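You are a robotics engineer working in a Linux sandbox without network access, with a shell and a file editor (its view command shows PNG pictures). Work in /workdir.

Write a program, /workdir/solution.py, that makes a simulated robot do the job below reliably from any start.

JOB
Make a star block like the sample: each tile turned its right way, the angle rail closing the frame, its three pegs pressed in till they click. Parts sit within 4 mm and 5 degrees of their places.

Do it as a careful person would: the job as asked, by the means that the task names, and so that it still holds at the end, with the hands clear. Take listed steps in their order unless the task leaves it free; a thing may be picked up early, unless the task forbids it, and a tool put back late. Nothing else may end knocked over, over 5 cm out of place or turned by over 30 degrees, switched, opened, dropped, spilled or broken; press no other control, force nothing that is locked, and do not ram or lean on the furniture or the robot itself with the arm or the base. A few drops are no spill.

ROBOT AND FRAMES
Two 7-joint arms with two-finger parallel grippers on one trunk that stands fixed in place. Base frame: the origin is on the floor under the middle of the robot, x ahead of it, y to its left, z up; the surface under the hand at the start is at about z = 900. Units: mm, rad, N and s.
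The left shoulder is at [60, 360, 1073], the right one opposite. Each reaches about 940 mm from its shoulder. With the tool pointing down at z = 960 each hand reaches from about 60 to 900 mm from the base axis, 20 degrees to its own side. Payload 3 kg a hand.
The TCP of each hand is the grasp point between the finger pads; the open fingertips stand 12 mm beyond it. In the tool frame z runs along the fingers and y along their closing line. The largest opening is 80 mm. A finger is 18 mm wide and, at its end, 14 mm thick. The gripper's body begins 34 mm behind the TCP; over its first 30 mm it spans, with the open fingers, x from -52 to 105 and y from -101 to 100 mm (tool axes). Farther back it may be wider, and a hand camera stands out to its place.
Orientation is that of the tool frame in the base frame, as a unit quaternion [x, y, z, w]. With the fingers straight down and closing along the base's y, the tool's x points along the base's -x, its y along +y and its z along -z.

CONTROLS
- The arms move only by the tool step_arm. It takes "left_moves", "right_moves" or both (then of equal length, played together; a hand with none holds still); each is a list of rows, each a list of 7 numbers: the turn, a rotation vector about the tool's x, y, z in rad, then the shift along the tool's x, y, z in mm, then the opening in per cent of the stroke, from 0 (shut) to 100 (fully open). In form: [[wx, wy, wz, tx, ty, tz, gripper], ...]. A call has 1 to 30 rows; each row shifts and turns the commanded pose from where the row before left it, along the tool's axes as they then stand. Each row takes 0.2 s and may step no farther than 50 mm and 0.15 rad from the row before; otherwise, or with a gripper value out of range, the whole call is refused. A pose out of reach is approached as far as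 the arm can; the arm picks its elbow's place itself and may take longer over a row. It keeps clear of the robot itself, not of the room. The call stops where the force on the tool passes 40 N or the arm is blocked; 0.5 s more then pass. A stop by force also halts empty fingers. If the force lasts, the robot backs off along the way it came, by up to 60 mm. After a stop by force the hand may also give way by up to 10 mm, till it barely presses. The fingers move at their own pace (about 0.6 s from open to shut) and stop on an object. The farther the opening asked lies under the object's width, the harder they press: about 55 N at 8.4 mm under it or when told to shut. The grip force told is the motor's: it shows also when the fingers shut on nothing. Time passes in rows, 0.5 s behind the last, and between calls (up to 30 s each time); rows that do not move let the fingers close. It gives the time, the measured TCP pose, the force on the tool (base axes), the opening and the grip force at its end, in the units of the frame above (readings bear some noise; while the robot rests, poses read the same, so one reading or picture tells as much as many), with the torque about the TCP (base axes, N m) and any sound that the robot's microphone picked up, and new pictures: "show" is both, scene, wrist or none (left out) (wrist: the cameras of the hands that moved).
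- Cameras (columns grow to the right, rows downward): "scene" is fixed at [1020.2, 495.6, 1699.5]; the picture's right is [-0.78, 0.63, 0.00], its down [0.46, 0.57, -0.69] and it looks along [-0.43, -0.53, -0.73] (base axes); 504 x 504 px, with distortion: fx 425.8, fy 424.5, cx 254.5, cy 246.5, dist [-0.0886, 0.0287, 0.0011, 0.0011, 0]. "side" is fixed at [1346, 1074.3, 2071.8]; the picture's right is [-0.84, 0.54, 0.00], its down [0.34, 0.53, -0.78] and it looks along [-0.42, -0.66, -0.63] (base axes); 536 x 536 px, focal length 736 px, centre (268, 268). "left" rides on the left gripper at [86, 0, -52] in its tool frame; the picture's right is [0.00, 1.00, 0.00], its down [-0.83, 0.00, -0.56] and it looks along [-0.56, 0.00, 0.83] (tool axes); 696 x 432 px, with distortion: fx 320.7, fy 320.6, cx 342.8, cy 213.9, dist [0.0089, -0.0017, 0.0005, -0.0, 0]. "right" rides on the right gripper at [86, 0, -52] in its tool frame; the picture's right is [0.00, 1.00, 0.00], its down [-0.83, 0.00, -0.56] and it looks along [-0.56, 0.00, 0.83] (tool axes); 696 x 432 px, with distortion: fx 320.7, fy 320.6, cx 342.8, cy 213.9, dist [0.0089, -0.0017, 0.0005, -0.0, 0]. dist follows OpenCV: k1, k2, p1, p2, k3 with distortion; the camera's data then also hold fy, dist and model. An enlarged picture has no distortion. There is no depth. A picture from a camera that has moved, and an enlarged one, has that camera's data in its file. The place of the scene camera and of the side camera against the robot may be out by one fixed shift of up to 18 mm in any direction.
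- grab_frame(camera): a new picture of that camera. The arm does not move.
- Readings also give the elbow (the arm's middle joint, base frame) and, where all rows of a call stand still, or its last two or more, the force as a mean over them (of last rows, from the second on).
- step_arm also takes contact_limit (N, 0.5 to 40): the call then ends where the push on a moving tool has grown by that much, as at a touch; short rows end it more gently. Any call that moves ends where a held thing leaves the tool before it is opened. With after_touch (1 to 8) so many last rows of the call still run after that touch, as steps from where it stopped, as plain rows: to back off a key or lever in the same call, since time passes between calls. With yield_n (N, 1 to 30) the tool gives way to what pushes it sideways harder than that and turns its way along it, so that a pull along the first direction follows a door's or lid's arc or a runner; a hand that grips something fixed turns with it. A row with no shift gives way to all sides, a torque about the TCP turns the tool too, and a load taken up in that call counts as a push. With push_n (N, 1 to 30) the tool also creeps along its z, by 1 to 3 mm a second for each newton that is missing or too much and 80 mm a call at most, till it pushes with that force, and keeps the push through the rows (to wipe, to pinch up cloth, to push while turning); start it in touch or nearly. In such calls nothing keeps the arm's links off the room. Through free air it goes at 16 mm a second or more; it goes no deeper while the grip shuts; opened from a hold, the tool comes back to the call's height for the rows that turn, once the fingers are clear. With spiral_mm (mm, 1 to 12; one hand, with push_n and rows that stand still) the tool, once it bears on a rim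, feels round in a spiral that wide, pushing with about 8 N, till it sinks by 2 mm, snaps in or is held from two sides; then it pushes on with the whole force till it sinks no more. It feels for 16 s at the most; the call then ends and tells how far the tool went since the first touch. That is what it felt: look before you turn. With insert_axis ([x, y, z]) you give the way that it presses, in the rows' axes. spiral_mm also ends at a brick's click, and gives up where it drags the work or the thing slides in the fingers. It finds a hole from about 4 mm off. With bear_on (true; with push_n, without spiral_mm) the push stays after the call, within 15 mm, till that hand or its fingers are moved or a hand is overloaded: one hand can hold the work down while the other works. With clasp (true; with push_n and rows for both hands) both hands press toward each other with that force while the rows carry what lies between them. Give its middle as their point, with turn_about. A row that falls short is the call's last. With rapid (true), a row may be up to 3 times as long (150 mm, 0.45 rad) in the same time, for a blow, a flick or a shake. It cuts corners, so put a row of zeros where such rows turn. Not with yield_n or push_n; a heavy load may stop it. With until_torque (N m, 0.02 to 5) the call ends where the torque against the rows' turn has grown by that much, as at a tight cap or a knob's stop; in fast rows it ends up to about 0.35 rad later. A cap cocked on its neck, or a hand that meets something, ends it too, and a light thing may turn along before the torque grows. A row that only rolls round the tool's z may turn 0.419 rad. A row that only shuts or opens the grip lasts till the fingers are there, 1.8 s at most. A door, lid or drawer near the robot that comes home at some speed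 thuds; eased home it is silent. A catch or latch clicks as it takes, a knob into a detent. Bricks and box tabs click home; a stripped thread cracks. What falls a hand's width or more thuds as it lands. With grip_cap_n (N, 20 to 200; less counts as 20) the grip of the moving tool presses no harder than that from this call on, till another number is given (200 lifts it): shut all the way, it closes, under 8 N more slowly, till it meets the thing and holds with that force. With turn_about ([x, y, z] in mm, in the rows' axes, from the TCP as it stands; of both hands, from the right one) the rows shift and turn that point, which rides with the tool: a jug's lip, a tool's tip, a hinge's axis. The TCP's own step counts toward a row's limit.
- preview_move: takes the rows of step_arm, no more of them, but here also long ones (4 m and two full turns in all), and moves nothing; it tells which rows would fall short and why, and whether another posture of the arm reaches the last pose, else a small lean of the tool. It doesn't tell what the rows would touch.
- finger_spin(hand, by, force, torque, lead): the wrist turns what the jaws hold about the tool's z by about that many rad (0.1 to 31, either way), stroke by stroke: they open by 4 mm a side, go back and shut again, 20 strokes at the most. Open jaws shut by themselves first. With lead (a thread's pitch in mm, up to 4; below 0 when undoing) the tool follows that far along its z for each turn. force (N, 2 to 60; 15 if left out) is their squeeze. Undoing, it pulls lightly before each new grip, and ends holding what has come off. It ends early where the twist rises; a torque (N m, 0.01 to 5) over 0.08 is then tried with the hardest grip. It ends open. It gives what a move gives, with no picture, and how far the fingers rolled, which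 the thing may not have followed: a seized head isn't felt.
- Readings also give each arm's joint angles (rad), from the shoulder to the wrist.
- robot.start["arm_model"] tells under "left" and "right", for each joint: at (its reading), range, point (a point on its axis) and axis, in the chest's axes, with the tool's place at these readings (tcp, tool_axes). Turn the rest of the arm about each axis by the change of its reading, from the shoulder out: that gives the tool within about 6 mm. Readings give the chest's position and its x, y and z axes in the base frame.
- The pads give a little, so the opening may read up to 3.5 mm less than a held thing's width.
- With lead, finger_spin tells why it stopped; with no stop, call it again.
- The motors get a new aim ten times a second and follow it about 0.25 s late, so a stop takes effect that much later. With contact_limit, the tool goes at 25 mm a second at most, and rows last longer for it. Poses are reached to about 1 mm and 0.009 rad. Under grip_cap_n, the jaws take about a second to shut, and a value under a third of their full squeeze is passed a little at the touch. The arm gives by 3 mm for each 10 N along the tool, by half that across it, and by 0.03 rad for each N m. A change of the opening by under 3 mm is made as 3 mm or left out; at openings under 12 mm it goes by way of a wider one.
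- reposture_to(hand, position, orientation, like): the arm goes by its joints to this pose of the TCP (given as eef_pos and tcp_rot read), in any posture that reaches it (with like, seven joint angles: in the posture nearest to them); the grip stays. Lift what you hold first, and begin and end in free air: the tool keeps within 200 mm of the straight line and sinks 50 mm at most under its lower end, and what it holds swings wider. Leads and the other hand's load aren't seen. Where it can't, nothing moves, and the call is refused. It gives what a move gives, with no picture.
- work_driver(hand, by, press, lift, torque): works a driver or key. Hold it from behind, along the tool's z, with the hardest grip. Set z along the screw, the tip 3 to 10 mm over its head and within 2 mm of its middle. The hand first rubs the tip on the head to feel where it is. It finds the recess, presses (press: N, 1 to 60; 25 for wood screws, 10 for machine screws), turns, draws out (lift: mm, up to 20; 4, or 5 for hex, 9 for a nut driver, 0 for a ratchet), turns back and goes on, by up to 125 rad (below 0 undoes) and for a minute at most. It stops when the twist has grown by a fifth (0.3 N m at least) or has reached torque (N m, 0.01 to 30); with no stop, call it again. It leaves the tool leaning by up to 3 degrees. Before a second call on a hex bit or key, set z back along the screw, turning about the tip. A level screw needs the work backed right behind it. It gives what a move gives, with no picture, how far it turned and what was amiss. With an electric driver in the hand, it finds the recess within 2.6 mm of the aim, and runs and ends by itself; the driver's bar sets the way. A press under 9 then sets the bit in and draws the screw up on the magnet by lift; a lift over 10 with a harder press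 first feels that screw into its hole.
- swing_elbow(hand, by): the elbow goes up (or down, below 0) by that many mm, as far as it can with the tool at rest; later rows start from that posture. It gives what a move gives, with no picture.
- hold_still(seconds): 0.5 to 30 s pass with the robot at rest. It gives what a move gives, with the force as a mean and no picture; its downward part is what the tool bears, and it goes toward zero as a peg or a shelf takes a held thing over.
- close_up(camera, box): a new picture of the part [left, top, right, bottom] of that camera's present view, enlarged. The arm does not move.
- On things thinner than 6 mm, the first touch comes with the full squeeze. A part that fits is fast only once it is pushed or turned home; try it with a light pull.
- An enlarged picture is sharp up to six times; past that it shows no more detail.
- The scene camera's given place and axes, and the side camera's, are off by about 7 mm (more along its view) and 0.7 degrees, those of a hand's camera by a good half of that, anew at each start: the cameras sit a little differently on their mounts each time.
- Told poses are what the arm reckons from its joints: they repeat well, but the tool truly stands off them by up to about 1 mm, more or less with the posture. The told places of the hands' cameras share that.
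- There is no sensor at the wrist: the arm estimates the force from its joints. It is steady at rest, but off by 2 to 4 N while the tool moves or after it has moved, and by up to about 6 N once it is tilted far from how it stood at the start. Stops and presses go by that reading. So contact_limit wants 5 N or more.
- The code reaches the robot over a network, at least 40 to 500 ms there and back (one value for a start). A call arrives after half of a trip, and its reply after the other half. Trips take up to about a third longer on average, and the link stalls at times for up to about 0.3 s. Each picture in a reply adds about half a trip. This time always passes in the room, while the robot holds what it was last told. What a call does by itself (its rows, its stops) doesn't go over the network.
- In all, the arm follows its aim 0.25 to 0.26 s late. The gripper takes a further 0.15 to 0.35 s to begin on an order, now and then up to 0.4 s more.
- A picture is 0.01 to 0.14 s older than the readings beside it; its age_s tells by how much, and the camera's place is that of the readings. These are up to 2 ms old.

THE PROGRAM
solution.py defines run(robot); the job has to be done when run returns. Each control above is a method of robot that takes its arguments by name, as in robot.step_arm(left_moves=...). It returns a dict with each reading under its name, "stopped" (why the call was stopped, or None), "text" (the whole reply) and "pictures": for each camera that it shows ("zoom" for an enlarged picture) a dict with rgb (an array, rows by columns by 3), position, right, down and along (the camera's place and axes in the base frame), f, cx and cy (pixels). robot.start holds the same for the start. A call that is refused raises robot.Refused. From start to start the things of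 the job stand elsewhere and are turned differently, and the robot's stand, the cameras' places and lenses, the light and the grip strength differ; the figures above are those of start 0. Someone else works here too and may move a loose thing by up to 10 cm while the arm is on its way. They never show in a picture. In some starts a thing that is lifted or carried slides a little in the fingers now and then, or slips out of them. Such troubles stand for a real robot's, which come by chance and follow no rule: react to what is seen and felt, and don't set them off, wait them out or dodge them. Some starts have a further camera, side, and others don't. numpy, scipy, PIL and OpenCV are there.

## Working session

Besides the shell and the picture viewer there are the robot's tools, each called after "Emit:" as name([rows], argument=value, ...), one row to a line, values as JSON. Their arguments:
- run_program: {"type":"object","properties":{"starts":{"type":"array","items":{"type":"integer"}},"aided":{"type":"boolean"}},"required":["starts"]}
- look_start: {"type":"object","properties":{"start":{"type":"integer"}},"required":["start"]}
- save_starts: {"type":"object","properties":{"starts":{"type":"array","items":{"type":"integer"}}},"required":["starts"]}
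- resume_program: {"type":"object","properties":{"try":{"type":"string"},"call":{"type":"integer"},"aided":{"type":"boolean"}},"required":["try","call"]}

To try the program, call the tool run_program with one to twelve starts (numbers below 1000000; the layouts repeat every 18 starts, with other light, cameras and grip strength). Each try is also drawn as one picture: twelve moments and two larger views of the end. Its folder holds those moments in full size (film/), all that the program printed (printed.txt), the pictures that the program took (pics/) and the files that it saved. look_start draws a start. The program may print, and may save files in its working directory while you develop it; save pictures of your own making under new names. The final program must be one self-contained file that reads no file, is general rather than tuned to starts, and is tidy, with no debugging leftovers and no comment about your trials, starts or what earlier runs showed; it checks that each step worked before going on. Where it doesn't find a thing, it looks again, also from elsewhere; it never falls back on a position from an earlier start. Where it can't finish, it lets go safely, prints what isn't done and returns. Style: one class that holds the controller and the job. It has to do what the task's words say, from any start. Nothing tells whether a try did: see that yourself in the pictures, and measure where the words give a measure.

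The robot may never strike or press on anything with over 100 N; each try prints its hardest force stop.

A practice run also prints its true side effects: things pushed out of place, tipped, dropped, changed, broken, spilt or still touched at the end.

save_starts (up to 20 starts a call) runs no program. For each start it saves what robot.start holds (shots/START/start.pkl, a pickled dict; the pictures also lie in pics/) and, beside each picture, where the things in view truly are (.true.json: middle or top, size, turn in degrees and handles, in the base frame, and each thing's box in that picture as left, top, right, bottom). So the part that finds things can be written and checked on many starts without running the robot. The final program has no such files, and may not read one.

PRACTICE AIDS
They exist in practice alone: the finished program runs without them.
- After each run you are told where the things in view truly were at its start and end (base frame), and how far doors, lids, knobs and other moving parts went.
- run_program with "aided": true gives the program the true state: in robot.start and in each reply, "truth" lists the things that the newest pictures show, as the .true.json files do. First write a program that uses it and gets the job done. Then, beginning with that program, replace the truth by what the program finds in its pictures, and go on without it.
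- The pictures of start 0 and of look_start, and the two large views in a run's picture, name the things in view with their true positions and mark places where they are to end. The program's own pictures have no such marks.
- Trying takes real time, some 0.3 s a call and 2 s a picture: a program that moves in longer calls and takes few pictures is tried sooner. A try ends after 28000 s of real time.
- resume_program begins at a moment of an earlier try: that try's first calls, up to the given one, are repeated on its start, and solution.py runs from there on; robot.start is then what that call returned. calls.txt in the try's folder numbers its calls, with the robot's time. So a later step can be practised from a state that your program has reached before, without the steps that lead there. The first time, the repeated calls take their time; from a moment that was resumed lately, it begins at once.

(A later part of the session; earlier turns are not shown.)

```bash
cd /workdir && cat src/motion.py
```

```text
# ---------------------------------------------------------------- controller and job

class StarBlock:
    def __init__(self, robot):
        self.robot, self.reading = robot, robot.start
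        self.arms = {hand: self.describe_arm(hand) for hand in ("left", "right")}
        self.hand = None                # the hand at work; the other one is parked
        self.board = self.rail = self.holder = self.design = None
        self.fixtures = []              # solids that the hands keep away from
        self.tiles = []                 # loose tiles
        self.vacated = []               # places from which a tile was taken
        self.laid = {}                  # cell: the tile's pose on the board
        self.fallen = []                # pegs that lie about
        self.pinned = []                # the holes whose pegs are home
        self.clicks = 0                 # how many clicks were heard
        self.origin = None              # the stance and the opening of the last grasp
        self.lost = None                # the point near which a part has got away

    # ------------------------------------------------------------ arms

    def describe_arm(self, hand):
        model = self.reading["arm_model"][hand]
        point, axis = np.array(model["point"]), np.array(model["axis"])
        flange = np.array(model["tcp"]) - point[5]
        back = abs(flange @ axis[6])
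        lens = self.reading["pictures"][hand]
        twist = np.degrees(model["range"][6]) * (1 if hand == "left" else -1)
        return SimpleNamespace(
            shoulder=point[0] + self.reading["chest position"], back=back,
            aside=np.sqrt(flange @ flange - back ** 2), twist=(twist.min() + 14, twist.max() - 14),
            span=np.linalg.norm(point[3] - point[0]) + np.linalg.norm(point[5] - point[3]) - 7,
            aim=stance_of(self.tool(hand), 0.0), opening=STROKE, mount=np.eye(4), balance=np.ones(3),
            focal=lens["f"], centre=(lens["cx"], lens["cy"]), size=np.array(lens["rgb"].shape[1::-1]))

    def tool(self, hand):
        pose = np.eye(4)
        pose[:3, :3] = Rotation.from_quat(self.reading[hand + "_tcp_rot"]).as_matrix()
        pose[:3, 3] = self.reading[hand + "_eef_pos"]
        return pose

    def overreach(self, hand, stance):
        """By how much the wrist would be too far from the shoulder."""
        arm, pose = self.arms[hand], tool_pose(stance)
        line = pose[:3, 3] - arm.back * pose[:3, 2] - arm.shoulder
        along = line @ pose[:3, 2]
        return np.hypot(along, np.sqrt(line @ line - along ** 2) - arm.aside) - arm.span

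    def reachable(self, hand, stance):
        arm, pose = self.arms[hand], tool_pose(stance)
        line = pose[:2, 3] - arm.back * pose[:2, 2] - arm.shoulder[:2]
        twist = stance[3] - np.degrees(np.arctan2(line[1], line[0]))
        return (arm.twist[0] < twist < arm.twist[1] and np.linalg.norm(line) > 280
                and self.overreach(hand, stance) < 0)

    def stance_for(self, hand, pose):
        """The stance in which the arm reaches this pose of the tool, or None."""
        stance = stance_of(pose, np.mean(self.arms[hand].twist))
        for turns in (0, 360, -360):
            if self.reachable(hand, stance + [0, 0, 0, turns, 0, 0]):
                return stance + [0, 0, 0, turns, 0, 0]
        return None

    def within_reach(self, hand, stance):
        """The stance, drawn toward the shoulder as far as the arm needs."""
        stance = np.array(stance, float)
        inward = self.arms[hand].shoulder[:2] - stance[:2]
        while self.overreach(hand, stance) > 3:
            stance[:2] += 2 * inward / np.linalg.norm(inward)
        return stance

    def send(self, hand, stances, **options):
        """Play one row for each stance. Returns why the arm stopped, or None."""
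        arm = self.arms[hand]
        for first in range(0, len(stances), 30):
            rows, pose = [], tool_pose(arm.aim)
            for stance in stances[first:first + 30]:
                step, pose = inverse(pose) @ tool_pose(stance), tool_pose(stance)
                turn = Rotation.from_matrix(step[:3, :3]).as_rotvec()
                rows.append(np.r_[turn, step[:3, 3], arm.opening / STROKE * 100].tolist())
            self.reading = self.robot.step_arm(**{hand + "_moves": rows}, **options)
            self.clicks += any(sound in str(self.reading.get("heard")) for sound in ("snap", "click"))
            actual = stance_of(self.tool(hand), stance[3])
            miss = actual - stance
            astray = np.abs(miss).max() > 3
            if self.reading["stopped"] or (astray and "contact_limit" not in options):
                self.note('STOP', hand, (self.reading['stopped'] or '')[:70], stance, miss)  #DBG
                arm.aim = actual
                return self.reading["stopped"] or "the hand fell short"
            arm.aim = stance if astray else stance + 0.2 * miss
        return None

    def move(self, hand, *waypoints, pace=45.0, opening=None, **options):
        """Go through the waypoints in straight lines, by at most pace mm a row."""
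        arm = self.arms[hand]
        if opening is not None:
            arm.opening = float(np.clip(opening, 0, STROKE))
        stances, start = [], arm.aim
        for goal in waypoints:
            change = np.asarray(goal, float) - start
            turn = np.hypot(abs(change[3]) + 0.5 * abs(change[4]), np.hypot(*change[4:]))
            count = max(1, int(np.ceil(max(np.linalg.norm(change[:3]) / pace, turn / 8.0))))
            stances += [self.within_reach(hand, start + change * k / count) for k in range(1, count)]
            start = start + change
            stances += [start, start]
        return self.send(hand, stances, **options)

    def position(self, hand):
        return self.tool(hand)[:3, 3]

    def lift(self, hand, by):
        return self.move(hand, self.within_reach(hand, raised(self.arms[hand].aim, by)), pace=15)

    def grip(self, hand, opening):
        self.arms[hand].opening = float(np.clip(opening, 0, STROKE))
        self.send(hand, [self.arms[hand].aim])
        return self.reading[hand + "_width"]

    def parts(self, *but):
        """The solids of everything that lies on and round the board, but for the parts at these poses."""
        bodies = [(PLAIN_TILE, tile.pose) for tile in self.tiles if tile.quality > SURE]
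        bodies += [(BOARD_SHAPE, self.board), (RAIL_SHAPE, self.rail), (HOLDER_SHAPE, self.holder)]
        bodies += [(PEG_SHAPE, self.peg_pose(hole)) for hole in self.pinned]
        bodies = [(body, pose) for body, pose in bodies if not listed(pose, [None, *but])]
        return self.laid_solids() + [solid for body, pose in bodies for solid in solids(body, pose)]

    def laid_solids(self, *but):
        return [solid for cell, pose in self.laid.items() if cell not in but
                for solid in solids(PLAIN_TILE, self.board @ pose)]

    def clearance(self, stance, opening, *but):
        """The spare room of a hand that comes down to this stance."""
        points, needs = hand_points(opening)
        points = place(tool_pose(stance), points)
        gaps = points[:, 2] - TABLE_Z + 1
        for back, low, high in self.parts(*but) + self.fixtures:
            local = place(back, points)
            gaps = np.minimum(gaps, np.maximum((local - high).max(1), (low - local)[:, :2].max(1)))
        return (gaps - needs).min()

    def travel(self, hand, goal, floor=OVERHEAD, **options):
        """Go to a stance, crossing no lower than floor and turning where there is room."""
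        start, opening = self.arms[hand].aim, self.arms[hand].opening
        first, last = (self.within_reach(hand, raised(end, max(0, floor - end[2]))) for end in (start, goal))
        ways = [[first, last], [first, np.r_[last[:3], first[3:]], last],
                [first, np.r_[first[:3], last[3:]], last]]
        if self.board is not None:
            middle = place(self.board, [-100, -50, max(first[2], last[2]) - MAT_Z])
            ways.append([first, np.r_[middle, first[3:]], np.r_[middle, last[3:]], last])
        ways = [[self.within_reach(hand, stance) for stance in way] for way in ways]

        def room(way):
            return min(0.0, *(self.clearance(a + (b - a) * k / 10, opening)
                              for a, b in zip(way, way[1:]) for k in range(1, 10)))

        way = ways[0] if room(ways[0]) == 0 else max(ways, key=room)
        way = [b for a, b in zip([start, *way], [*way, goal]) if np.abs(b - a).max() > 0.5]
        return self.move(hand, *way, **options) if way else None

    def unwind(self, hand):
        """Many moves wind the shoulder's joints up toward their limits: set them back in free air."""
        joints = self.reading[hand + "_joint angles"]
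        if max(abs(joints[0] - POSTURE[0]), abs(joints[2])) > 1.3:
            self.note("unwind", hand, joints)  #DBG
            rest = np.array([620, 150 if hand == "left" else -150, 1160, 0, 0, 0.0])
            self.travel(hand, rest, floor=1080)
            turn = Rotation.from_matrix(tool_pose(rest)[:3, :3]).as_quat().tolist()
            self.reading = self.robot.reposture_to(hand=hand, position=rest[:3].tolist(), orientation=turn,
                                                   like=POSTURE)
            self.arms[hand].aim = stance_of(self.tool(hand), 0.0)

    def use(self, hand):
        """Make this the working hand and park the other one."""
        if hand != self.hand:
            self.park("left" if hand == "right" else "right")
            self.hand = hand
        self.unwind(hand)

    def park(self, hand):
        side = 1 if hand == "left" else -1
        aim = self.arms[hand].aim
        above = self.within_reach(hand, raised(aim, max(0, 1080 - aim[2])))
        self.move(hand, above, [450, side * 250, 1220, 0, 0, 0], [330, side * 520, 1250, 0, 0, 0])

    # ------------------------------------------------------------ looking

    def look(self, hand, points=None):
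        """A picture from the hand's camera; with points, enlarged to the part that holds them."""
        arm, tool, width = self.arms[hand], self.tool(hand), self.reading[hand + "_width"]
        if points is None:
            picture = self.robot.grab_frame(camera=hand)["pictures"][hand]
        else:
            local = place(inverse(tool @ arm.mount @ CAMERA), points)
            pixels = local[:, :2] / local[:, 2:] * arm.focal + arm.centre
            half = arm.size / 2 * np.clip((np.ptp(pixels, axis=0) / arm.size).max(), 1 / 6, 0.99)
            middle = np.clip((pixels.min(0) + pixels.max(0)) / 2, half, arm.size - half)
            box = np.r_[middle - half, middle + half].round().astype(int).tolist()
            picture = self.robot.close_up(camera=hand, box=box)["pictures"]["zoom"]
        self.keep(picture, tool, arm, width)  #DBG
        return make_view(picture, tool, arm.mount, arm.balance, width)

    def viewpoint(self, hand, point, away, yaw=None, pitch=0.0):
        """The stance nearest to that yaw and pitch from which the camera faces the point."""
        yaw = self.arms[hand].aim[3] if yaw is None else yaw
        target = place(CAMERA, [0, -0.06 * away, away])
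        options = itertools.product(np.arange(-300, 301, 10), np.arange(-30, 36, 5))
        for turn, lean in sorted(options, key=lambda o: abs(o[0]) / 4 + abs(o[1] - pitch)):
            stance = np.array([0, 0, 0, yaw + turn, lean, 0], float)
            stance[:3] = point - place(tool_pose(stance), target)
            if self.reachable(hand, stance) and self.clearance(stance, STROKE) > 5:
                return stance
        return None

    def inspect(self, hand, point, away, yaw=0.0, pitch=15.0, radius=None):
        """Look at a point from that far away, enlarging a square of the radius if one is given."""
        self.use(hand)
        stance = self.viewpoint(hand, point, away, yaw, pitch)
        if stance is not None:
            self.travel(hand, stance, opening=0)
        return self.look(hand, radius and point + square(radius))
```

```bash
cd /workdir && sed -n 1,430p src/job.py
```

```text
    # ------------------------------------------------------------ getting to know the scene

    def locate_board(self):
        """Find the board in a wide view and calibrate the right camera on it."""
        self.use("right")
        for x, y, yaw in ((540, -175, 0), (500, -50, 20), (500, -300, 0), (450, 100, 30), (420, -175, 0)):
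            self.travel("right", np.array([x, y, 1260, yaw, 15, 0.0]), opening=0)
            self.board = find_board(self.look("right"), (x + 160, y))
            if self.board is not None and self.calibrate_camera("right", 20.0):
                return
        raise RuntimeError("I can't find the board")

    def calibrate_camera(self, hand, trust):
        """Learn the camera's true place on the hand and its colour cast from views of the board."""
        arm, side = self.arms[hand], 1 if hand == "right" else -1
        views = [self.inspect(hand, place(self.board, [0, 0, FLOOR_H]), away, side * yaw, pitch, 118)
                 for yaw, pitch, away in ((0, 25, 300), (0, -15, 260), (90, 10, 280), (180, 25, 300))]
        guesses = [self.board @ frame(x, y, z) for x, y, z in itertools.product((-6, 6), repeat=3)]
        fits = [best_fit(view, BOARD_SHAPE, guesses, [8, 8, 8, 2, 0, 0]) for view in views]
        for _ in range(2):
            fits = [fit(view, BOARD_SHAPE, found.pose, [3, 3, 3, 1, 1.5, 1.5]) for view, found in zip(views, fits)]
            self.note("cal", hand, [100 * found.quality for found in fits])  #DBG
            good = [(view, found) for view, found in zip(views, fits) if found.quality > 0.75]
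            if len(good) < 2:
                return False
            mount, board, spread = calibrate(*zip(*good), self.board, trust)
            fits = [SimpleNamespace(pose=view.camera @ inverse(camera_pose(view, mount)) @ board) for view in views]
        self.note("mount", hand, coords(inverse(CAMERA) @ mount @ CAMERA), coords(board), spread)  #DBG
        if len(good) < 3 or spread > 0.6:
            return False
        floor = list(itertools.product(range(-60, 61, 10), range(-60, 61, 10), [FLOOR_H]))
        colours = np.concatenate([colours_at(view, place(found.pose, floor)) for view, found in good])
        red, blue = np.median(chroma(colours), 0) - (0.26, 0.42)
        arm.mount, arm.balance = mount, arm.balance * np.exp([-red, 0, blue])
        self.board = frame(*board[:2, 3], MAT_Z, coords(board)[3])
        return True

    def study_sample(self):
        """Read the design off the sample, and keep the hands away from that side of the table."""
        for x, y, yaw in ((60, -360, -70), (60, -300, -50), (300, 0, 0), (60, 360, 70)):
            view = self.inspect("right", place(self.board, [x, y, 90]), 470, yaw, -25)
            found = read_sample(view)
            if found is None:
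                continue
            closer = read_sample(self.look("right", place(found[1], square(150))))
            if closer is not None and closer[0] == found[0]:
                self.design, face = closer
                self.fixtures.append((inverse(face), np.array([-104, -104, -200]), np.array([104, 104, 17])))
                self.note("sample", "".join(k[0] + str(t // 90) for k, t in self.design.values()))  #DBG
                return
        raise RuntimeError("I can't read the sample")

    def note_tiles(self, view, centre, radius):
        """Bring the list of loose tiles up to date with a view. Returns those seen in it."""
        known = [tile.pose for tile in self.tiles if np.linalg.norm(tile.pose[:2, 3] - centre[:2]) < radius]
        seen = []
        for tile in find_tiles(view, centre, radius, known, solids(BOARD_SHAPE, self.board) + self.laid_solids()):
            rivals = [other for other in self.tiles if distance(tile.pose, other.pose) < 0.85 * TILE]
            for other in rivals:
                if other.kind == tile.kind and distance(tile.pose, other.pose) < 5:
                    tile.quality = max(tile.quality, other.quality) + 0.03
            possible = not self.on_board(tile.pose, 15) and not inside(tile.pose[:3, 3], self.fixtures)
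            if possible and all(tile.quality >= min(other.quality, 0.88) for other in rivals):
                self.tiles = [other for other in self.tiles if not listed(other, rivals)] + [tile]
                seen.append(tile)
        return seen

    def on_board(self, pose, margin=TILE / 2):
        return np.abs(place(inverse(self.board), pose[:3, 3])[:2]).max() < BOARD + margin

    def survey(self):
        """Look round the board till all tiles that are still wanted, the rail and the pegs are found."""
        self.tiles = []
        spots = ((-60, -150, 370, 0), (-90, 190, 370, 20), (-190, 380, 330, 30), (100, 160, 300, 0),
                 (100, -200, 300, 0), (-200, -150, 300, 0), (-200, 130, 300, 0))
        for turn, (x, y, away, yaw) in itertools.product((0, 50), spots):
            point = place(self.board, [x, y, 0])
            view = self.inspect("right", point, away - turn, yaw + turn)
            self.note_tiles(view, point, 340)
            if turn and self.missing():
                self.tiles += filter(None, [self.spot_stray(view, point, 220)])
            if self.rail is None:
                self.rail = find_rail(view, point, 340, solids(BOARD_SHAPE, self.board, 1))
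            if self.holder is None:
                self.holder = find_holder(view, point, 340)
            self.note("survey", x, y, len(self.tiles), self.missing(), self.rail is not None, self.holder is not None)  #DBG
            if not self.missing() and self.rail is not None and self.holder is not None:
                break

    def view_board(self, blinds=()):
        """Look down on the board and measure anew where it lies."""
        for away, yaw in ((250, 0), (300, 60), (340, 0)):
            view = self.inspect(self.hand, place(self.board, [0, 0, FLOOR_H]), away, yaw, 20, away / 2)
            if self.track_board(view, 6, blinds):
                return view
            if away > 250:
                moved = find_board(self.look(self.hand), self.board[:3, 3])
                self.board = self.board if moved is None else moved
        raise RuntimeError("I have lost sight of the board")

    def track_board(self, view, reach, blinds):
        """Follow the board if it has slid by up to reach. Returns whether it shows in the view."""
        found = fit(view, BOARD_SHAPE, self.board, [reach, reach, 0, reach / 2, 0, 0],
                    [*self.parts(self.board), *blinds])
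        self.note("board", found.quality, coords(inverse(self.board) @ found.pose)[[0, 1, 3]])  #DBG
        if found.quality > 0.55:
            self.board = found.pose
        return found.quality > 0.55

    def retrace(self):
        """Views along the last carry, from where the load was missed back to where it was taken."""
        missed, self.lost = self.lost[:2], None
        back = self.origin.stance[:2] - missed
        length = max(np.linalg.norm(back), 1.0)
        for (away, yaw), run in itertools.product(((270, 0), (310, 70)), np.arange(40, length + 150, 150)):
            point = np.r_[missed + back * min(run / length, 1), LEVELS[1]]
            yield self.inspect(self.hand, point, away, yaw, 25, away / 2), point

    # ------------------------------------------------------------ handling

    def way_to(self, hand, part, hold, width, cost):
        """The way to take a part with this hold (the tool's pose in the part's frame), or None."""
        stance = self.stance_for(hand, part.pose @ hold)
        opening = stance is not None and self.widest_opening(stance, part.pose, width)
        if not opening:
            return None
        return SimpleNamespace(hand=hand, part=part, hold=hold, stance=stance, width=width, opening=opening,
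                               cost=cost + (width + 18 - opening) / 3)

    def widest_opening(self, stance, pose, width):
        """The widest opening with which the hand has room round the part at this pose, or None."""
        openings = [width + spare for spare in (18, 12, 8, 5)]
        return next((opening for opening in openings if self.clearance(stance, opening, pose) > 0.5), None)

    def approach(self, way, away):
        """Bring the hand that far from its hold, where its camera sees the part. Returns whether it is there."""
        self.use(way.hand)
        stance = stance_of(tool_pose(way.stance) @ frame(z=-away), way.stance[3])
        return not self.travel(way.hand, stance, opening=way.width + 18)

    def grasp(self, way, pose, up=(0, 0, 1)):
        """Come down round the part, now seen at this pose, close on it and lift. Returns whether it is held."""
        hand, stance = way.hand, stance_of(pose @ way.hold, way.stance[3])
        opening = self.widest_opening(stance, pose, way.width) or way.opening
        self.origin = SimpleNamespace(stance=stance, opening=opening)
        self.move(hand, self.within_reach(hand, stance + np.r_[20 * np.array(up), 0, 0, 0]), opening=opening)
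        stopped = self.move(hand, stance, contact_limit=10)
        held = not stopped and 0.65 * way.width < self.grip(hand, 0) < way.width + 2.5
        self.note("  grasp", opening, bool(stopped), self.reading[hand + "_width"], self.reading[hand + "_grip_force"])  #DBG
        if not held:
            self.grip(hand, opening)
            self.lost = stance[:3]
        self.lift(hand, 25)
        return held and self.loaded(hand)

    def loaded(self, hand):
        """Whether the shut fingers still have something between them. If not, note where it was missed."""
        if self.reading["stopped"]:
            self.grip(hand, 0)
        if self.reading[hand + "_width"] < 4:
            self.note("SLIP", self.arms[hand].aim)  #DBG
            self.lost = self.position(hand)
        return self.reading[hand + "_width"] >= 4

    def check_hold(self, hand, body, hold):
        """The hold as it now is, or None if the part has slipped out."""
        if not self.loaded(hand):
            return None
        slide = measure_hold(self.look(hand), body, hold)
        self.note("  hold", *measure_hold.last)  #DBG
        if slide is None:
            return hold
        x, _, z, _, pitch, _ = coords(slide)
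        return hold @ inverse(frame(x, 0, z, 0, pitch * (abs(pitch) > 1.5)))

    def set_down(self, hand, stance, opening, aside=np.zeros(3), early=6):
        """Lower the load beside its place, slide it over by aside, let go and lift the hand.

        Returns False, without letting go, if the load slips out or touches more than early mm too high.
        """
        beside = stance - np.r_[aside, 0, 0, 0]
        self.move(hand, self.within_reach(hand, raised(beside, 22)))
        if not self.loaded(hand):
            return False
        self.move(hand, raised(beside, 1.5), raised(stance, 1.5), raised(stance, 0.3), contact_limit=8)
        self.note("  down", stance_of(self.tool(hand), stance[3]) - stance, self.reading[hand + "_ft_force"])  #DBG
        down = self.loaded(hand) and self.position(hand)[2] < stance[2] + early
        if down:
            self.grip(hand, opening)
        self.lift(hand, 26)
        return down

    def put_back(self):
        """Return whatever is in the hand to where it was taken."""
        hand = self.hand
        if self.arms[hand].opening == 0 and self.reading[hand + "_width"] >= 4:
            self.note("put back")  #DBG
            self.travel(hand, self.within_reach(hand, raised(self.origin.stance, 45)))
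            self.set_down(hand, self.origin.stance, self.origin.opening, early=np.inf)
            self.lost = self.position(hand)

    def find_room(self, ways, rest, usable):
        """One of the ways and a free place to which it can bring its part so that it is usable, or None.

        rest is the part's pose on the ground, in the frame of that place.
        """
        spots = [spot for spot in self.vacated if not inside(place(spot, FOOTPRINT), self.parts())]
        spots.sort(key=lambda spot: distance(spot, self.board @ frame(-200, -50)))
        for way in sorted(ways, key=lambda way: way.cost + (way.hand == "left"))[:12]:
            heading = coords(way.part.pose @ inverse(rest))[3]
            for spot, turn in itertools.product(spots[:6], (0, 45, -45, 90, -90, 135, -135, 180)):
                moved = SimpleNamespace(**{**vars(way.part), "pose": frame(*spot[:3, 3], heading + turn) @ rest})
                stance = self.stance_for(way.hand, moved.pose @ way.hold)
                if stance is not None and self.clearance(stance, way.width + 8) > 2 and usable(moved):
                    self.note("fetch", way.hand, way.stance, stance)  #DBG
                    way.moved, way.landing = moved, stance
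                    return way
        return None

    def carry_off(self, way):
        """Bring the held part to the free place that was found for it. Returns whether it lies there."""
        self.travel(way.hand, self.within_reach(way.hand, raised(way.landing, 35)))
        return self.loaded(way.hand) and self.set_down(way.hand, way.landing, way.width + 8, early=np.inf)

    def push(self, point, ahead, run, *but):
        """With the flank of the shut fingers, push over the last run mm up to the point.

        The point's height is that of the fingertips.
        """
        hand, heading = self.hand, np.degrees(np.arctan2(ahead[1], ahead[0]))
        tips = np.array([(x, y, z) for x, y in rectangle(FINGER_W / 2, FINGER_T) for z in (TIP, TIP - 8)])
        options = []
        for lean, yaw in itertools.product((0, 5, -5, 10, -10, 15, -15, 20, -20), (-90, 90)):
            for pitch, roll in ((lean, 0), (0, lean)):
                pose = tool_pose([0, 0, 0, heading + yaw, pitch, roll])
                corners = place(pose, tips)
                pose[:3, 3] = point - (corners @ ahead).max() * ahead - [0, 0, corners[:, 2].min()]
                end = self.stance_for(hand, pose)
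                if end is not None:
                    options.append((abs(lean) + abs(end[3] - self.arms[hand].aim[3]) / 30, len(options), end))
        for _, _, end in sorted(options):
            start = end - np.r_[run * ahead, 0, 0, 0]
            if min(self.clearance(stance, 0, *but) for stance in (start, end - np.r_[4 * ahead, 0, 0, 0])) < 0:
                continue
            self.travel(hand, raised(start, 20), floor=start[2] + 20, opening=0)
            stopped = self.move(hand, start, contact_limit=8) or self.move(hand, end, contact_limit=12)
            self.note("  push", end, bool(stopped), stance_of(self.tool(hand), end[3]) - end, self.reading[hand + "_ft_force"])  #DBG
            back = self.arms[hand].aim - np.r_[3 * ahead, 0, 0, 0]
            self.move(hand, back, self.within_reach(hand, raised(back, 30)))
            return
        self.note("  no push", point, ahead)  #DBG

    def pointing(self, point, *but):
        """A hand and its stance with the shut fingertips on top of the point, or None."""
        for lean, hand, yaw in itertools.product(LEANS, (self.hand, "right"), (0, 90, -90, 180)):
            stance = self.stance_for(hand, tool_pose([*point + [0, 0, lowest(lean)], yaw, lean, 0]))
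            if stance is not None and self.clearance(raised(stance, 2), 0, *but) > 0:
                return hand, stance
        return None

    # ------------------------------------------------------------ the tiles

    def strays(self):
        """The loose tiles that lie on the board or lean on it."""
        return [tile for tile in self.tiles if tile.pose[2, 3] > MAT_Z + 1 and self.on_board(tile.pose)]

    def missing(self):
        """The kinds of which fewer tiles are known than are still to be laid."""
        known = [tile.kind for tile in self.tiles if tile.quality > SURE]
        wanted = [self.design[cell][0] for cell in CELLS if cell not in self.laid]
        return [kind for kind in STOCK if known.count(kind) < wanted.count(kind)]

    def spot_stray(self, view, centre, radius):
        """The best seen tile of a missing kind in the view that is neither laid nor listed, or None."""
        fixed = solids(BOARD_SHAPE, self.board) + self.laid_solids()
        known = [tile.pose[:3, 3] for tile in self.tiles if tile.quality > SURE]
        tiles = [tile for tile in find_strays(view, centre, radius, fixed)
                 if tile.kind in self.missing() and not inside(place(tile.pose, TILE_CORE), fixed + self.fixtures)
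                 and all(np.linalg.norm(tile.pose[:3, 3] - spot) > 11 for spot in known)]
        self.note("strays", self.missing(), *[np.r_[coords(tile.pose), 100 * tile.quality] for tile in tiles[:4]])  #DBG
        return max(tiles, key=lambda tile: tile.quality, default=None)

    def recover_tile(self):
        """Find the tile that got away and list it, and see that it has not knocked the laid ones."""
        found = []
        for view, point in self.retrace():
            found += filter(None, [self.spot_stray(view, point, 130)])
            if found and found[-1].quality > SURE:
                break
        self.tiles += sorted(found, key=lambda tile: tile.quality)[-1:]
        self.tidy_tiles()

    def tile_ways(self, hand, tile, sides=(0, 90, 180, 270)):
        """The ways to take a tile by two of its sides or, at odd angles, by two of its corners."""
        ways = []
        for lean, side, height in itertools.product(LEANS, sides, (4.0, 6.5, 9.0)):
            width, back = (TILE, 24) if side % 90 == 0 else (TILE * np.sqrt(2), TIP)
            grip = tool_pose([back * np.sin(np.radians(lean)), 0, height + lowest(lean), 0, lean, 0])
            cost = abs(lean) / 4 + 2 * (height - 4) + (width - TILE) / 2
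            ways.append(self.way_to(hand, tile, frame(yaw=side) @ grip, width, cost))
        return list(filter(None, ways))

    def setting(self, hold, cell, turn):
        """Where to set a held tile down: short of its cell, with room for the finger between."""
        goal, strays = cell_pose(cell, turn), [tile.pose for tile in self.strays()]
        axis = int(np.argmax(np.abs((goal @ hold)[:2, 1])))
        ahead, aside = np.eye(3)[axis], np.eye(3)[1 - axis]
        for gap in (19, 31, 43, 55, 67):
            guided = gap < 35 or cell[1 - axis] == 0
            pose = shifted(goal, -gap * ahead - (0.3 if guided else 1.5) * aside)
            stance = self.stance_for("right", self.board @ pose @ hold)
            if stance is not None and pose[axis, 3] > 16 - BOARD and self.clearance(stance, 44, *strays) > 0:
                return SimpleNamespace(pose=pose, stance=stance, axis=axis, gap=gap,
                                       aside=self.board[:3, :3] @ aside)
        return None

    def direct_way(self, tiles, cell):
        """The best way for the right hand to bring one of the tiles to the cell, or None."""
        kind, turn = self.design[cell]
        ways = [way for tile in tiles if tile.kind == kind for way in self.tile_ways("right", tile)]
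        best, least = None, np.inf
        for way in sorted(ways, key=lambda way: way.cost):
            for each in (0, 90, 180, 270) if kind == "plain" else [turn]:
                setting = way.cost < least and self.setting(way.hold, cell, each)
                if setting:
                    cost = way.cost + (setting.gap - 19) / 12 + abs(setting.stance[3] - way.stance[3]) / 200
                    if cost < least:
                        best, least, way.turn, way.setting = way, cost, each, setting
        return best

    def take_tile(self, way):
        """Look at the tile from close by and pick it up. Returns whether it is in the hand."""
        tile = way.part
        if not self.approach(way, 75):
            return False
        view, grounded = self.look(way.hand), tile.pose[2, 3] < MAT_Z + 1
        seen = self.note_tiles(view, tile.pose[:3, 3], 140) if grounded else []
        self.tiles = [other for other in self.tiles if other is not tile]
        if not grounded:
            seen = list(filter(None, [measure_stray(view, tile.pose, self.parts())]))
            self.tiles += seen
        fresh = next((other for other in seen if other.kind == tile.kind and distance(other.pose, tile.pose) < 10), None)
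        self.note("take", way.hand, tile.kind, way.stance, fresh and coords(inverse(tile.pose) @ fresh.pose), fresh and fresh.quality)  #DBG
        if fresh is None:
            self.lost = None if grounded else tile.pose[:3, 3]
            return False
        turn = coords(inverse(fresh.pose) @ tile.pose)[3]
        if tile.kind == "plain":
            fresh.pose = fresh.pose @ frame(yaw=turn - wrap(turn, 90))
        stance = stance_of(fresh.pose @ way.hold, way.stance[3])
        if (np.abs(stance - way.stance).max() > 20 or self.overreach(way.hand, stance) > 5
                or self.widest_opening(stance, fresh.pose, way.width) is None):
            return False
        self.tiles = [other for other in self.tiles if other is not fresh]
        self.vacated += [fresh.pose] * (grounded and not self.on_board(fresh.pose, 50))
        return self.grasp(way, fresh.pose, fresh.pose[:3, 2])

    def fetch_tile(self, tiles, cell):
        """Move a tile that can't be laid from where it is to a free place. Returns whether there was a way."""
        ways = [way for hand in self.arms for tile in tiles for way in self.tile_ways(hand, tile, range(0, 360, 45))]
        kind = self.design[cell][0]
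        way = self.find_room(ways, np.eye(4), lambda moved: moved.kind != kind or self.direct_way([moved], cell))
        if way is not None and self.take_tile(way) and self.carry_off(way):
            self.tiles.append(way.moved)
        return way is not None

    def drag_tile(self, tile):
        """With the fingertips on its top, pull a hemmed-in tile into the open. Returns whether there was a way."""
        others = self.parts(tile.pose) + self.fixtures
        ground = place(tile.pose, square(TILE / 2))[:, 2].min()
        touch = self.pointing(place(tile.pose, [0, 0, TILE_H]), tile.pose)
        for run, heading in itertools.product((25, 45, 70) if touch else (), range(0, 360, 30)):
            (hand, start), step = touch, place(frame(yaw=heading), [run, 0, 0])
            end = start + np.r_[step, 0, 0, 0]
            moved = SimpleNamespace(pose=frame(*end[:2], ground, coords(tile.pose)[3]))
            path = [moved.pose] + [shifted(tile.pose, step * k / 5) for k in range(1, 6)]
            if any(inside(place(pose, TILE_RIM), others) for pose in path) or not self.reachable(hand, end):
                continue
            self.tiles = [other for other in self.tiles if other is not tile]
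            if self.tile_ways("right", moved):
                self.note("drag", start, step)  #DBG
                self.use(hand)
                self.travel(hand, raised(start, 15), floor=start[2] + 15, opening=0)
                self.move(hand, raised(start, -6), pace=3, contact_limit=5)
                self.move(hand, np.r_[end[:2], self.arms[hand].aim[2:]], pace=4, push_n=6)
                self.lift(hand, 50)
                self.lost = end[:3]
                return True
            self.tiles.append(tile)
        return False

    def misfit(self, cell, pose):
        """How far a tile at this pose on the board is short of its cell along x and y, and how far askew."""
        kind, turn = self.design[cell]
        return (cell_pose(cell) - pose)[:2, 3], wrap(coords(pose)[3] - turn, 90 if kind == "plain" else 360)

    def sits(self, cell, pose, short_by, askew_by):
        short, askew = self.misfit(cell, pose)
        return short.max() < short_by and abs(askew) < askew_by

    def measure_laid(self, view, cell, pose):
        """The pose on the board of the cell's tile, which lies about at this pose, or None."""
        kind, blinds = self.design[cell][0], solids(BOARD_SHAPE, self.board) + self.laid_solids(cell)
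        guesses = [self.board @ pose @ frame(yaw=-share * self.misfit(cell, pose)[1]) for share in (1, 0)]
        rough = best_fit(view, body_of(kind), guesses, [9, 9, 0, 10, 0, 0], blinds)
        tile = fit_tile(view, kind, rough.pose, blinds)
        if tile is None:
            return None
        seen, turned = read_tile(view, tile.pose, blinds, 0.85)
        wrong = seen not in (None, "plain") and (seen != kind or not np.allclose(turned, tile.pose))
        return None if wrong else inverse(self.board) @ tile.pose

    def push_tile(self, pose, cell, axis, extra=0.5):
        """Push the tile at this pose on the board along one axis into its cell."""
        point = pose[:3, 3] + [0, 0, 4]
        point[axis] = cell_pose(cell)[axis, 3] - TILE / 2 + extra
        run = point[axis] - place(pose, TILE_CORNERS)[:, axis].min() + 5
        self.push(place(self.board, point), self.board[:3, axis], run)

    def seat(self, cell, pose):
        """Check the tile at this pose on the board and nudge it into its cell. Returns whether it is there."""
        for attempt in range(7):
            pose = self.measure_laid(self.view_board(solids(PLAIN_TILE, self.board @ pose, 3)), cell, pose)
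            self.note("  seat", cell, *(("NOT SEATED",) if pose is None else self.misfit(cell, pose)))  #DBG
            if pose is None:
                break
            if self.sits(cell, pose, *((1.3, 2) if attempt < 2 else (2.5, 4))):
                self.laid[cell] = pose
                return True
```

```bash
cd /workdir && sed -n 430,860p src/job.py
```

```text
                return True
            axis = int(np.argmax(self.misfit(cell, pose)[0]))
            self.push_tile(pose, cell, axis, min(0.4 * (attempt + 2), 2))
            pose[axis, 3] = cell_pose(cell)[axis, 3]
        self.lost = place(self.board, cell_pose(cell)[:3, 3])
        return False

    def tidy_tiles(self):
        """Measure the laid tiles anew and nudge back those that have left their cells."""
        self.use("right")
        view = self.view_board()
        poses = {cell: self.measure_laid(view, cell, pose) for cell, pose in self.laid.items()}
        for cell, pose in poses.items():
            if pose is not None and not self.sits(cell, pose, 2.5, 4):
                self.note("tidy", cell, *self.misfit(cell, pose))  #DBG
                del self.laid[cell]
                if not self.seat(cell, pose):
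                    self.laid[cell], self.lost = pose, None

    def bring_tile(self, way, cell):
        """Carry the held tile to the board and push it into its cell. Returns whether it sits there."""
        hold, setting = way.hold, way.setting
        for _ in range(2):
            self.travel("right", self.within_reach("right", raised(setting.stance, 30)))
            hold = self.check_hold("right", body_of(way.part.kind), hold)
            if hold is None:
                return False
            setting = self.setting(hold, cell, way.turn) or setting
            if self.set_down("right", setting.stance, 44, 4 * setting.aside):
                self.push_tile(setting.pose, cell, setting.axis)
                return self.seat(cell, cell_pose(cell, way.turn))
            if not self.loaded("right"):
                return False
        self.put_back()
        self.tiles.append(way.part)
        self.lost = setting.stance[:3]
        return False

    def slides_home(self, tile, cell):
        """Whether a stray lies flat on the board, turned about right, where pushes can bring it to the cell."""
        pose = inverse(self.board) @ tile.pose
        short, askew = self.misfit(cell, pose)
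        return (tile.kind == self.design[cell][0] and abs(pose[2, 3] - FLOOR_H) < 1 and slope(pose) < 1
                and abs(askew) < 25 and short.min() > -3 and short.max() < 90)

    def lay(self, cell):
        kind, surveys = self.design[cell][0], 0
        for _ in range(16):
            if self.lost is not None:
                self.recover_tile()
            strays = self.strays()
            if strays and self.slides_home(strays[0], cell):
                self.tiles = [other for other in self.tiles if other is not strays[0]]
                if self.seat(cell, inverse(self.board) @ strays[0].pose):
                    return
                continue
            tiles = [tile for tile in self.tiles if tile.kind == kind]
            tiles = strays or [tile for tile in tiles if tile.quality > SURE] or tiles
            way = self.direct_way(tiles, cell)
            if way is not None:
                if self.take_tile(way) and self.bring_tile(way, cell):
                    return
            elif not self.fetch_tile(tiles, cell) and not any(map(self.drag_tile, tiles)):
                if surveys == 2:
                    break
                self.survey()
                surveys += 1
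        raise RuntimeError(f"I can't get a {kind} tile into row {cell[0] + 1}, column {cell[1] + 1}")

    # ------------------------------------------------------------ the rail

    def rail_way(self):
        """The best way to take the rail by a leg and set it down beside the tiles, or None."""
        ways = []
        for axis, along, side, lean in itertools.product((0, 1), (42, 32, 56), (0, 180), LEANS):
            ahead, aside = np.eye(3)[axis], np.eye(3)[1 - axis]
            hold = frame(*along * aside, 90 * (1 - axis) + side) @ tool_pose([0, 0, 3.5 + lowest(lean), 0, lean, 0])
            way = self.way_to("right", SimpleNamespace(pose=self.rail), hold, RAIL_W,
                              abs(lean) / 4 + abs(along - 42) / 8 + axis)
            if way is not None:
                slant = frame(*along * aside, 3 * (2 * axis - 1)) @ frame(*-along * aside)
                way.goal, way.aside = shifted(RAIL_HOME, -16.5 * ahead - 1.5 * aside) @ slant, aside
                way.landing = self.stance_for("right", self.board @ way.goal @ hold)
                if way.landing is not None and self.clearance(way.landing, 22, self.rail) > -1:
                    way.cost += 5 * (abs(way.landing[3] - way.stance[3]) > 185)
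                    ways.append(way)
        return min(ways, key=lambda way: way.cost, default=None)

    def bring_rail(self):
        """Carry the rail onto the board. Returns whether it was set down there."""
        way, known = self.rail_way(), self.rail
        if way is None or not self.approach(way, 110):
            self.rail = None
            return False
        dropped = slope(known) > 0.1 or known[2, 3] > MAT_Z + 0.1
        self.rail = find_rail(self.look("right"), known[:3, 3], 200, self.parts(known), [known], dropped)
        self.note("rail", way.stance, self.rail is not None and coords(inverse(known) @ self.rail))  #DBG
        if self.rail is None or np.abs(coords(inverse(known) @ self.rail)).max() > 10:
            self.lost = known[:3, 3] if self.rail is None and dropped else None
            return False
        pose, hold, self.rail = self.rail, way.hold, None
        if not self.grasp(way, pose):
            return False
        for _ in range(2):
            self.travel("right", self.within_reach("right", raised(way.landing, 30)), floor=self.arms["right"].aim[2])
            hold = self.check_hold("right", RAIL_SHAPE, hold)
            if hold is None:
                return False
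            landing = stance_of(self.board @ way.goal @ hold, way.landing[3])
            if self.set_down("right", landing, 22, 2.5 * self.board[:3, :3] @ way.aside):
                self.rail = self.board @ way.goal
                return True
            if not self.loaded("right"):
                return False
        self.put_back()
        return False

    def rail_short(self, rail):
        """How far each hole of a rail at this pose is short of the board's hole, along the board's x and y."""
        holes = RAIL_HOLES @ np.eye(2, 3)
        return (place(RAIL_HOME, holes) - place(inverse(self.board) @ rail, holes))[:, :2]

    def push_rail(self, axis, along):
        """Push a leg till the finger meets the board's side below it, so that the two are flush."""
        point, flank = np.array([along, along, FLOOR_H - 5]), np.zeros((2, 3))
        point[axis] = 0.5 - BOARD
        flank[:, axis], flank[:, 1 - axis] = -RAIL_W / 2, along - RAIL_SEAT + np.array([-12, 12])
        nearest = min(place(inverse(self.board) @ self.rail, flank)[:, axis].min(), -BOARD)
        self.push(place(self.board, point), self.board[:3, axis], point[axis] - nearest + 6, self.rail)

    def seat_rail(self, slack=0.0):
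        """Push the rail home till its holes stand over those of the board. Returns whether they do."""
        for attempt in range(10):
            view = self.view_board(solids(RAIL_SHAPE, self.board @ RAIL_HOME, 1))
            last, home = coords(inverse(self.board) @ self.rail), coords(RAIL_HOME)
            last[[2, 4, 5]] = home[[2, 4, 5]]
            guesses = [self.board @ frame(*last + (home - last) * share) for share in (1, 0.66, 0.33, 0)]
            found = best_fit(view, RAIL_SHAPE, guesses, [6, 6, 0, 3, 0, 0], self.parts(self.rail))
            found = fit(view, RAIL_SHAPE, found.pose, [3, 3, 0, 1.5, 0, 0], self.parts(self.rail))
            short, allowed = self.rail_short(found.pose), slack + 0.07 * attempt
            self.note("  rail seat", found.quality, short)  #DBG
            if found.quality < 0.6:
                return False
            self.rail = found.pose
            if short.max() < 0.9 + allowed and short.min() > -1.3 - allowed:
                return True
            self.use("right")
            legs = [(short[[0, 1 + axis], axis], axis) for axis in (0, 1)]
            (corner, end), axis = max(legs, key=lambda leg: leg[0].max())
            self.push_rail(axis, -48 if min(corner, end) > 0.5 * max(corner, end) else 55 if end > corner else -75)
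        return False

    def recover_rail(self):
        """Find the rail where it was dropped or else wherever it lies on the mat."""
        for view, point in self.retrace() if self.lost is not None else ():
            self.rail = find_rail(self.look(self.hand), point, 260, self.parts(), [self.board @ RAIL_HOME], True)
            self.note("dropped rail", self.rail is not None and coords(self.rail))  #DBG
            if self.rail is not None:
                return
        self.survey()

    def close_frame(self):
        for _ in range(8):
            if self.rail is None:
                self.recover_rail()
            if self.rail is None:
                break
            self.tidy_tiles()
            short, height = self.rail_short(self.rail), place(self.rail, RAIL_HOLES @ np.eye(2, 3))[:, 2]
            near = short.min() > -15 and short.max() < 35 and np.abs(height - LEVELS[1]).max() < 6
            if near or self.bring_rail():
                if self.seat_rail():
                    return
                self.rail, self.lost = None, self.rail[:3, 3]
        raise RuntimeError("I can't close the frame with the rail")

    # ------------------------------------------------------------ the pegs

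    def peg_pose(self, hole, depth=SHAFT_H):
        """The pose of a peg whose tip is that deep in one of the rail's holes."""
        return self.rail @ frame(*RAIL_HOLES[hole], RAIL_H + PEG_H - depth)

    def pegs_in_holder(self):
        """Look at the holder, and for it if it is not where it was. Returns the pegs in it."""
        for _ in range(2):
            if self.holder is None:
                self.survey()
            if self.holder is None:
                break
            point = place(self.holder, [0, 0, HOLDER_H])
            view = self.inspect(self.hand, point, 210, radius=110)
            self.holder = find_holder(view, point, 120, [self.holder])
            if self.holder is not None:
                slots = [self.holder @ frame(0, k * PEG_SPACING, HOLDER_H + PEG_PROUD) for k in (-1, 0, 1)]
                blinds = solids(HOLDER_SHAPE, self.holder)
                return list(filter(None, (measure_peg(view, slot, [3, 3, 0, 0, 0, 0], blinds) for slot in slots)))
        return []

    def recover_peg(self):
        """Find the peg that got away and list it."""
        for view, point in self.retrace():
            pegs = [peg for level in (ground_under(view, frame(*point), 60), LEVELS[2])
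                    for peg in find_fallen_pegs(view, point, 130, level, self.parts())
                    if not inside(place(peg.pose, [0, 0, -HEAD_H / 2]), self.parts() + self.fixtures)]
            self.note("fallen", *[np.r_[coords(peg.pose), 100 * peg.quality] for peg in pegs])  #DBG
            pegs = sift(self.fallen + pegs, PEG_H)
            found, self.fallen = len(pegs) > len(self.fallen), pegs
            if found:
                return

    def peg_ways(self, hand, peg):
        """The ways to take a peg by its head so that it can be stood in a hole."""
        if slope(peg.pose) < 45:
            holds = [(frame(yaw=side) @ tool_pose([0, 0, lowest(lean) - HEAD_H, 0, lean, 0]), abs(lean))
                     for lean in LEANS for side in range(0, 360, 30)]
        else:
            head = inverse(peg.pose) @ frame(*place(peg.pose, [0, 0, -HEAD_H / 2]), heading_of(peg.pose))
            holds = [(head @ tool_pose([-6, 0, lowest(lean) - HEAD_R + 2, side, lean, 0]), -abs(lean))
                     for side, lean in ((180, 50), (180, 45), (180, 40), (0, -30), (0, -25))]
        ways = (self.way_to(hand, peg, hold, 2 * HEAD_R, cost) for hold, cost in holds)
        return list(filter(None, ways))

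    def over_hole(self, hand, hold, hole, near_yaw):
        """The pose of a held peg at the hole's mouth, turned so that the arm gets it in, or None."""
        options = []
        for turn in range(0, 360, 15):
            pose = self.peg_pose(hole, 0) @ frame(yaw=turn)
            stance = self.stance_for(hand, pose @ hold)
            if (stance is not None and self.overreach(hand, raised(stance, 12)) < -5
                    and self.clearance(raised(stance, -RAIL_H), 26) > 0.5):
                options.append((abs(stance[3] - near_yaw), turn, pose))
        return min(options)[2] if options else None

    def peg_way(self, pegs):
        """The best way to bring one of the pegs to one of the open holes, or None."""
        ways = [way for hand in self.arms for peg in pegs for way in self.peg_ways(hand, peg)]
        for way in ways:
            way.cost += 3 * (way.hand != self.hand) + abs(way.stance[3]) / 60
            way.cost += self.overreach("right", way.stance) / 200
        for hole in (2, 0, 1):
            for way in sorted(ways, key=lambda way: way.cost) if hole not in self.pinned else ():
                if self.over_hole(way.hand, way.hold, hole, 0) is not None:
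                    way.hole = hole
                    return way
        return None

    def take_peg(self, way):
        """Look at the peg from close by and pick it up. Returns whether it is in the hand."""
        pose, standing = way.part.pose, slope(way.part.pose) < 45
        self.fallen = [peg for peg in self.fallen if peg is not way.part]
        found = self.approach(way, 45 if standing else 70) and measure_peg(
            self.look(way.hand, place(pose, [0, 0, -HEAD_H]) + square(42)), pose,
            [4, 4, 0, 0, 0, 0] if standing else [0, 4, 4, 0, 0, 8], self.parts())
        self.note("peg", way.hand, way.stance, found and coords(inverse(pose) @ found.pose), *measure_peg.last)  #DBG
        if not found:
            self.lost = None if standing else pose[:3, 3]
        return bool(found) and self.grasp(way, found.pose)

    def fetch_peg(self, peg):
        """Move a fallen peg to where it can be taken by its head. Returns whether there was a way."""
        head, middle = (inverse(peg.pose) @ frame(*place(peg.pose, [0, 0, -depth]), heading_of(peg.pose))
                        for depth in (HEAD_H / 2, PEG_H / 2))
        ways = []
        for hand, side, lean, aside in itertools.product(self.arms, range(0, 360, 90), LEANS, (0, 4, -4)):
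            grip = tool_pose([aside, 0, lowest(lean) - HEAD_R + 2, 0, lean, 0])
            centre, width = (head, 2 * HEAD_R) if side % 180 == 0 else (middle, PEG_H)
            cost = abs(lean) / 4 + abs(aside) + width / 4
            ways.append(self.way_to(hand, peg, centre @ frame(yaw=side) @ grip, width, cost))
        way = self.find_room(filter(None, ways), PEG_AT_REST, lambda moved: self.peg_way([moved]))
        if way is not None and self.take_peg(way) and self.carry_off(way):
            self.lost = way.landing[:3]
        return way is not None

    def aim_peg(self, hand, hold, hole):
        """Touch the rail beside the hole with the held peg, and look at the two in one picture.

        Returns the hold as it truly is and the peg's pose at the hole's mouth, or None.
        """
        mouth = self.over_hole(hand, hold, hole, self.arms[hand].aim[3])
        if mouth is None:
            return None
        behind = min(RAIL_RUNS[hole] @ self.rail[:3, :3].T, key=lambda run: run @ (mouth @ hold)[:3, 0])
        beside = self.stance_for(hand, mouth @ hold) + np.r_[10 * behind, 0, 0, 0]
        near = np.linalg.norm(self.arms[hand].aim[:2] - beside[:2]) < 20
        self.travel(hand, raised(beside, 12), floor=beside[2] + (12 if near else 30))
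        if self.loaded(hand):
            self.move(hand, raised(beside, -8), pace=3, contact_limit=7)
        if not self.loaded(hand):
            return None
        rim = mouth @ frame(z=-PEG_H)
        view = self.look(hand, place(rim, [*square(22), *square(22, 45)]))
        sight = view.eye - rim[:3, 3]
        if 20 < np.degrees(np.arcsin(sight[2] / np.linalg.norm(sight))) < 72:
            peg = measure_held_peg(view, hold, rim[2, 3])
            found = fit(view, HOLE_SHAPE, rim, [3, 3, 0, 0, 0, 0], solids(PEG_SHAPE, peg, 1))
            self.note("  aim", hole, *measure_held_peg.last, found.quality, found.count, (found.pose - rim)[:2, 3])  #DBG
            mouth = found.pose @ frame(z=PEG_H) if found.quality > 0.6 else mouth
        else:
            peg = view.tool @ inverse(hold)
            peg[2, 3] = mouth[2, 3]
        self.lift(hand, 5)
        return inverse(peg) @ view.tool, mouth

    def stand_peg(self, hand, hold, hole):
        """Lower the held peg into the hole and let go. Returns whether it did let go."""
        arm = self.arms[hand]
        for _ in range(5):
            aimed = self.aim_peg(hand, hold, hole)
            if aimed is None:
                break
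            (hold, mouth), before = aimed, hold
            if slope(before @ inverse(hold)) > 4:
                continue
            touch = stance_of(mouth @ hold, arm.aim[3])
            self.move(hand, raised(touch, 3))
            touch[:2] -= 0.7 * np.clip(self.position(hand)[:2] - touch[:2], -1, 1)
            if self.loaded(hand):
                self.move(hand, raised(touch, -RAIL_H), pace=3, contact_limit=12)
            self.note("  lower", stance_of(self.tool(hand), touch[3]) - touch, self.reading[hand + "_ft_force"])  #DBG
            if self.loaded(hand) and self.position(hand)[2] > touch[2] - 7:
                self.send(hand, [arm.aim] * 3, push_n=9, spiral_mm=6, insert_axis=(-hold[2, :3]).tolist())
                self.note("  spiral", stance_of(self.tool(hand), touch[3]) - touch, self.reading["stopped"])  #DBG
            if not self.loaded(hand):
                break
            if self.position(hand)[2] < touch[2] - 7:
                self.grip(hand, 26)
                self.lift(hand, 35)
                return True
            self.lift(hand, 20)
        self.put_back()
        return False

    def peg_stands(self, hole):
        """Whether a peg is seen standing in the hole."""
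        for yaw in (0, 70):
            view = self.inspect(self.hand, self.peg_pose(hole)[:3, 3], 170, yaw, 0, 45)
            for depth in (RAIL_H - 3, RAIL_H + 1, RAIL_H + 5, SHAFT_H):
                found = measure_peg(view, self.peg_pose(hole, depth), [2.5, 2.5, 0, 0, 0, 0], solids(RAIL_SHAPE, self.rail))
                self.note("  stands", depth, *measure_peg.last)  #DBG
                if found:
                    return True
        return False

    def press_peg(self, hole):
        """Press on the peg's head with the shut fingers. Returns whether it is home."""
        touch, clicks = self.pointing(self.peg_pose(hole)[:3, 3]), self.clicks
        if touch is None:
            return False
        hand, end = touch
        self.use(hand)
        for depth, force in ((15, 30), (24, 37)):
            self.travel(hand, raised(end, 22), floor=end[2] + 22, opening=0)
            self.move(hand, raised(end, -depth), pace=1.4, contact_limit=force)
            proud = self.position(hand)[2] - end[2]
            self.note("  press", hand, end, self.clicks - clicks, proud, self.reading[hand + "_ft_force"])  #DBG
            self.move(hand, self.within_reach(hand, raised(end, 30)))
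            if self.clicks > clicks:
                return True
        return abs(proud) < 1

    def pin_rail(self):
        for _ in range(16):
            if len(self.pinned) == len(RAIL_HOLES):
                return
            if self.lost is not None:
                self.recover_peg()
            way = self.peg_way(self.fallen)
            if way is None and any(map(self.fetch_peg, self.fallen)):
                continue
            way = way or self.peg_way(self.pegs_in_holder())
            if way is None:
                self.lost = place(self.board, [-150, -150, 0])
            elif self.take_peg(way):
                self.lift(way.hand, 20)
                if self.stand_peg(way.hand, way.hold, way.hole):
                    self.lost = self.position(way.hand)
                if self.peg_stands(way.hole):
                    if not self.press_peg(way.hole):
                        raise RuntimeError("a peg won't click home")
                    self.pinned, self.lost = [*self.pinned, way.hole], None
                if len(self.pinned) < 2:
                    self.seat_rail(0.5)
        raise RuntimeError("I can't get all pegs into the rail")

    # ------------------------------------------------------------ the whole job

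    def prepare(self):
        for _ in range(3):
            self.locate_board()
            self.fixtures = [(inverse(self.board), np.array([-165, -700, 0]), np.array([400, -342, 300]))]
            self.study_sample()
            if self.calibrate_camera("left", 0.7):
                return self.survey()
        raise RuntimeError("I can't calibrate the left camera")

    def verify(self):
        """Take a last look at the block."""
        self.use("right")
        view = self.view_board()
        poses = {cell: self.measure_laid(view, cell, pose) for cell, pose in self.laid.items()}
        rail = fit(view, RAIL_SHAPE, self.rail, [5, 5, 0, 2, 0, 0], self.parts(self.rail))
        self.note("verify", [np.nan if pose is None else self.misfit(cell, pose)[0].max() for cell, pose in poses.items()], rail.quality, self.rail_short(rail.pose))  #DBG
        if any(pose is not None and not self.sits(cell, pose, 4, 5) for cell, pose in poses.items()):
            raise RuntimeError("a tile has left its place")
        if np.abs(self.rail_short(rail.pose)).max() > 4:
            raise RuntimeError("the rail has left its place")

    def work(self):
        self.prepare()
        for cell in CELLS:
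            self.lay(cell)
        self.close_frame()
        self.pin_rail()
        self.verify()

    def finish(self):
        """Do the job as far as it goes and end with the hands empty and clear."""
        try:
            self.work()
            print("Done: the tiles are laid like the sample, the rail closes the frame and the pegs are home.")
        except (RuntimeError, self.robot.Refused) as trouble:
            print(f"Not done: {trouble}. {len(self.laid)} of 16 tiles are laid, {len(self.pinned)} of 3 pegs are in.")
            self.put_back()
        self.park(self.hand)


def run(robot):
    StarBlock(robot).finish()
```

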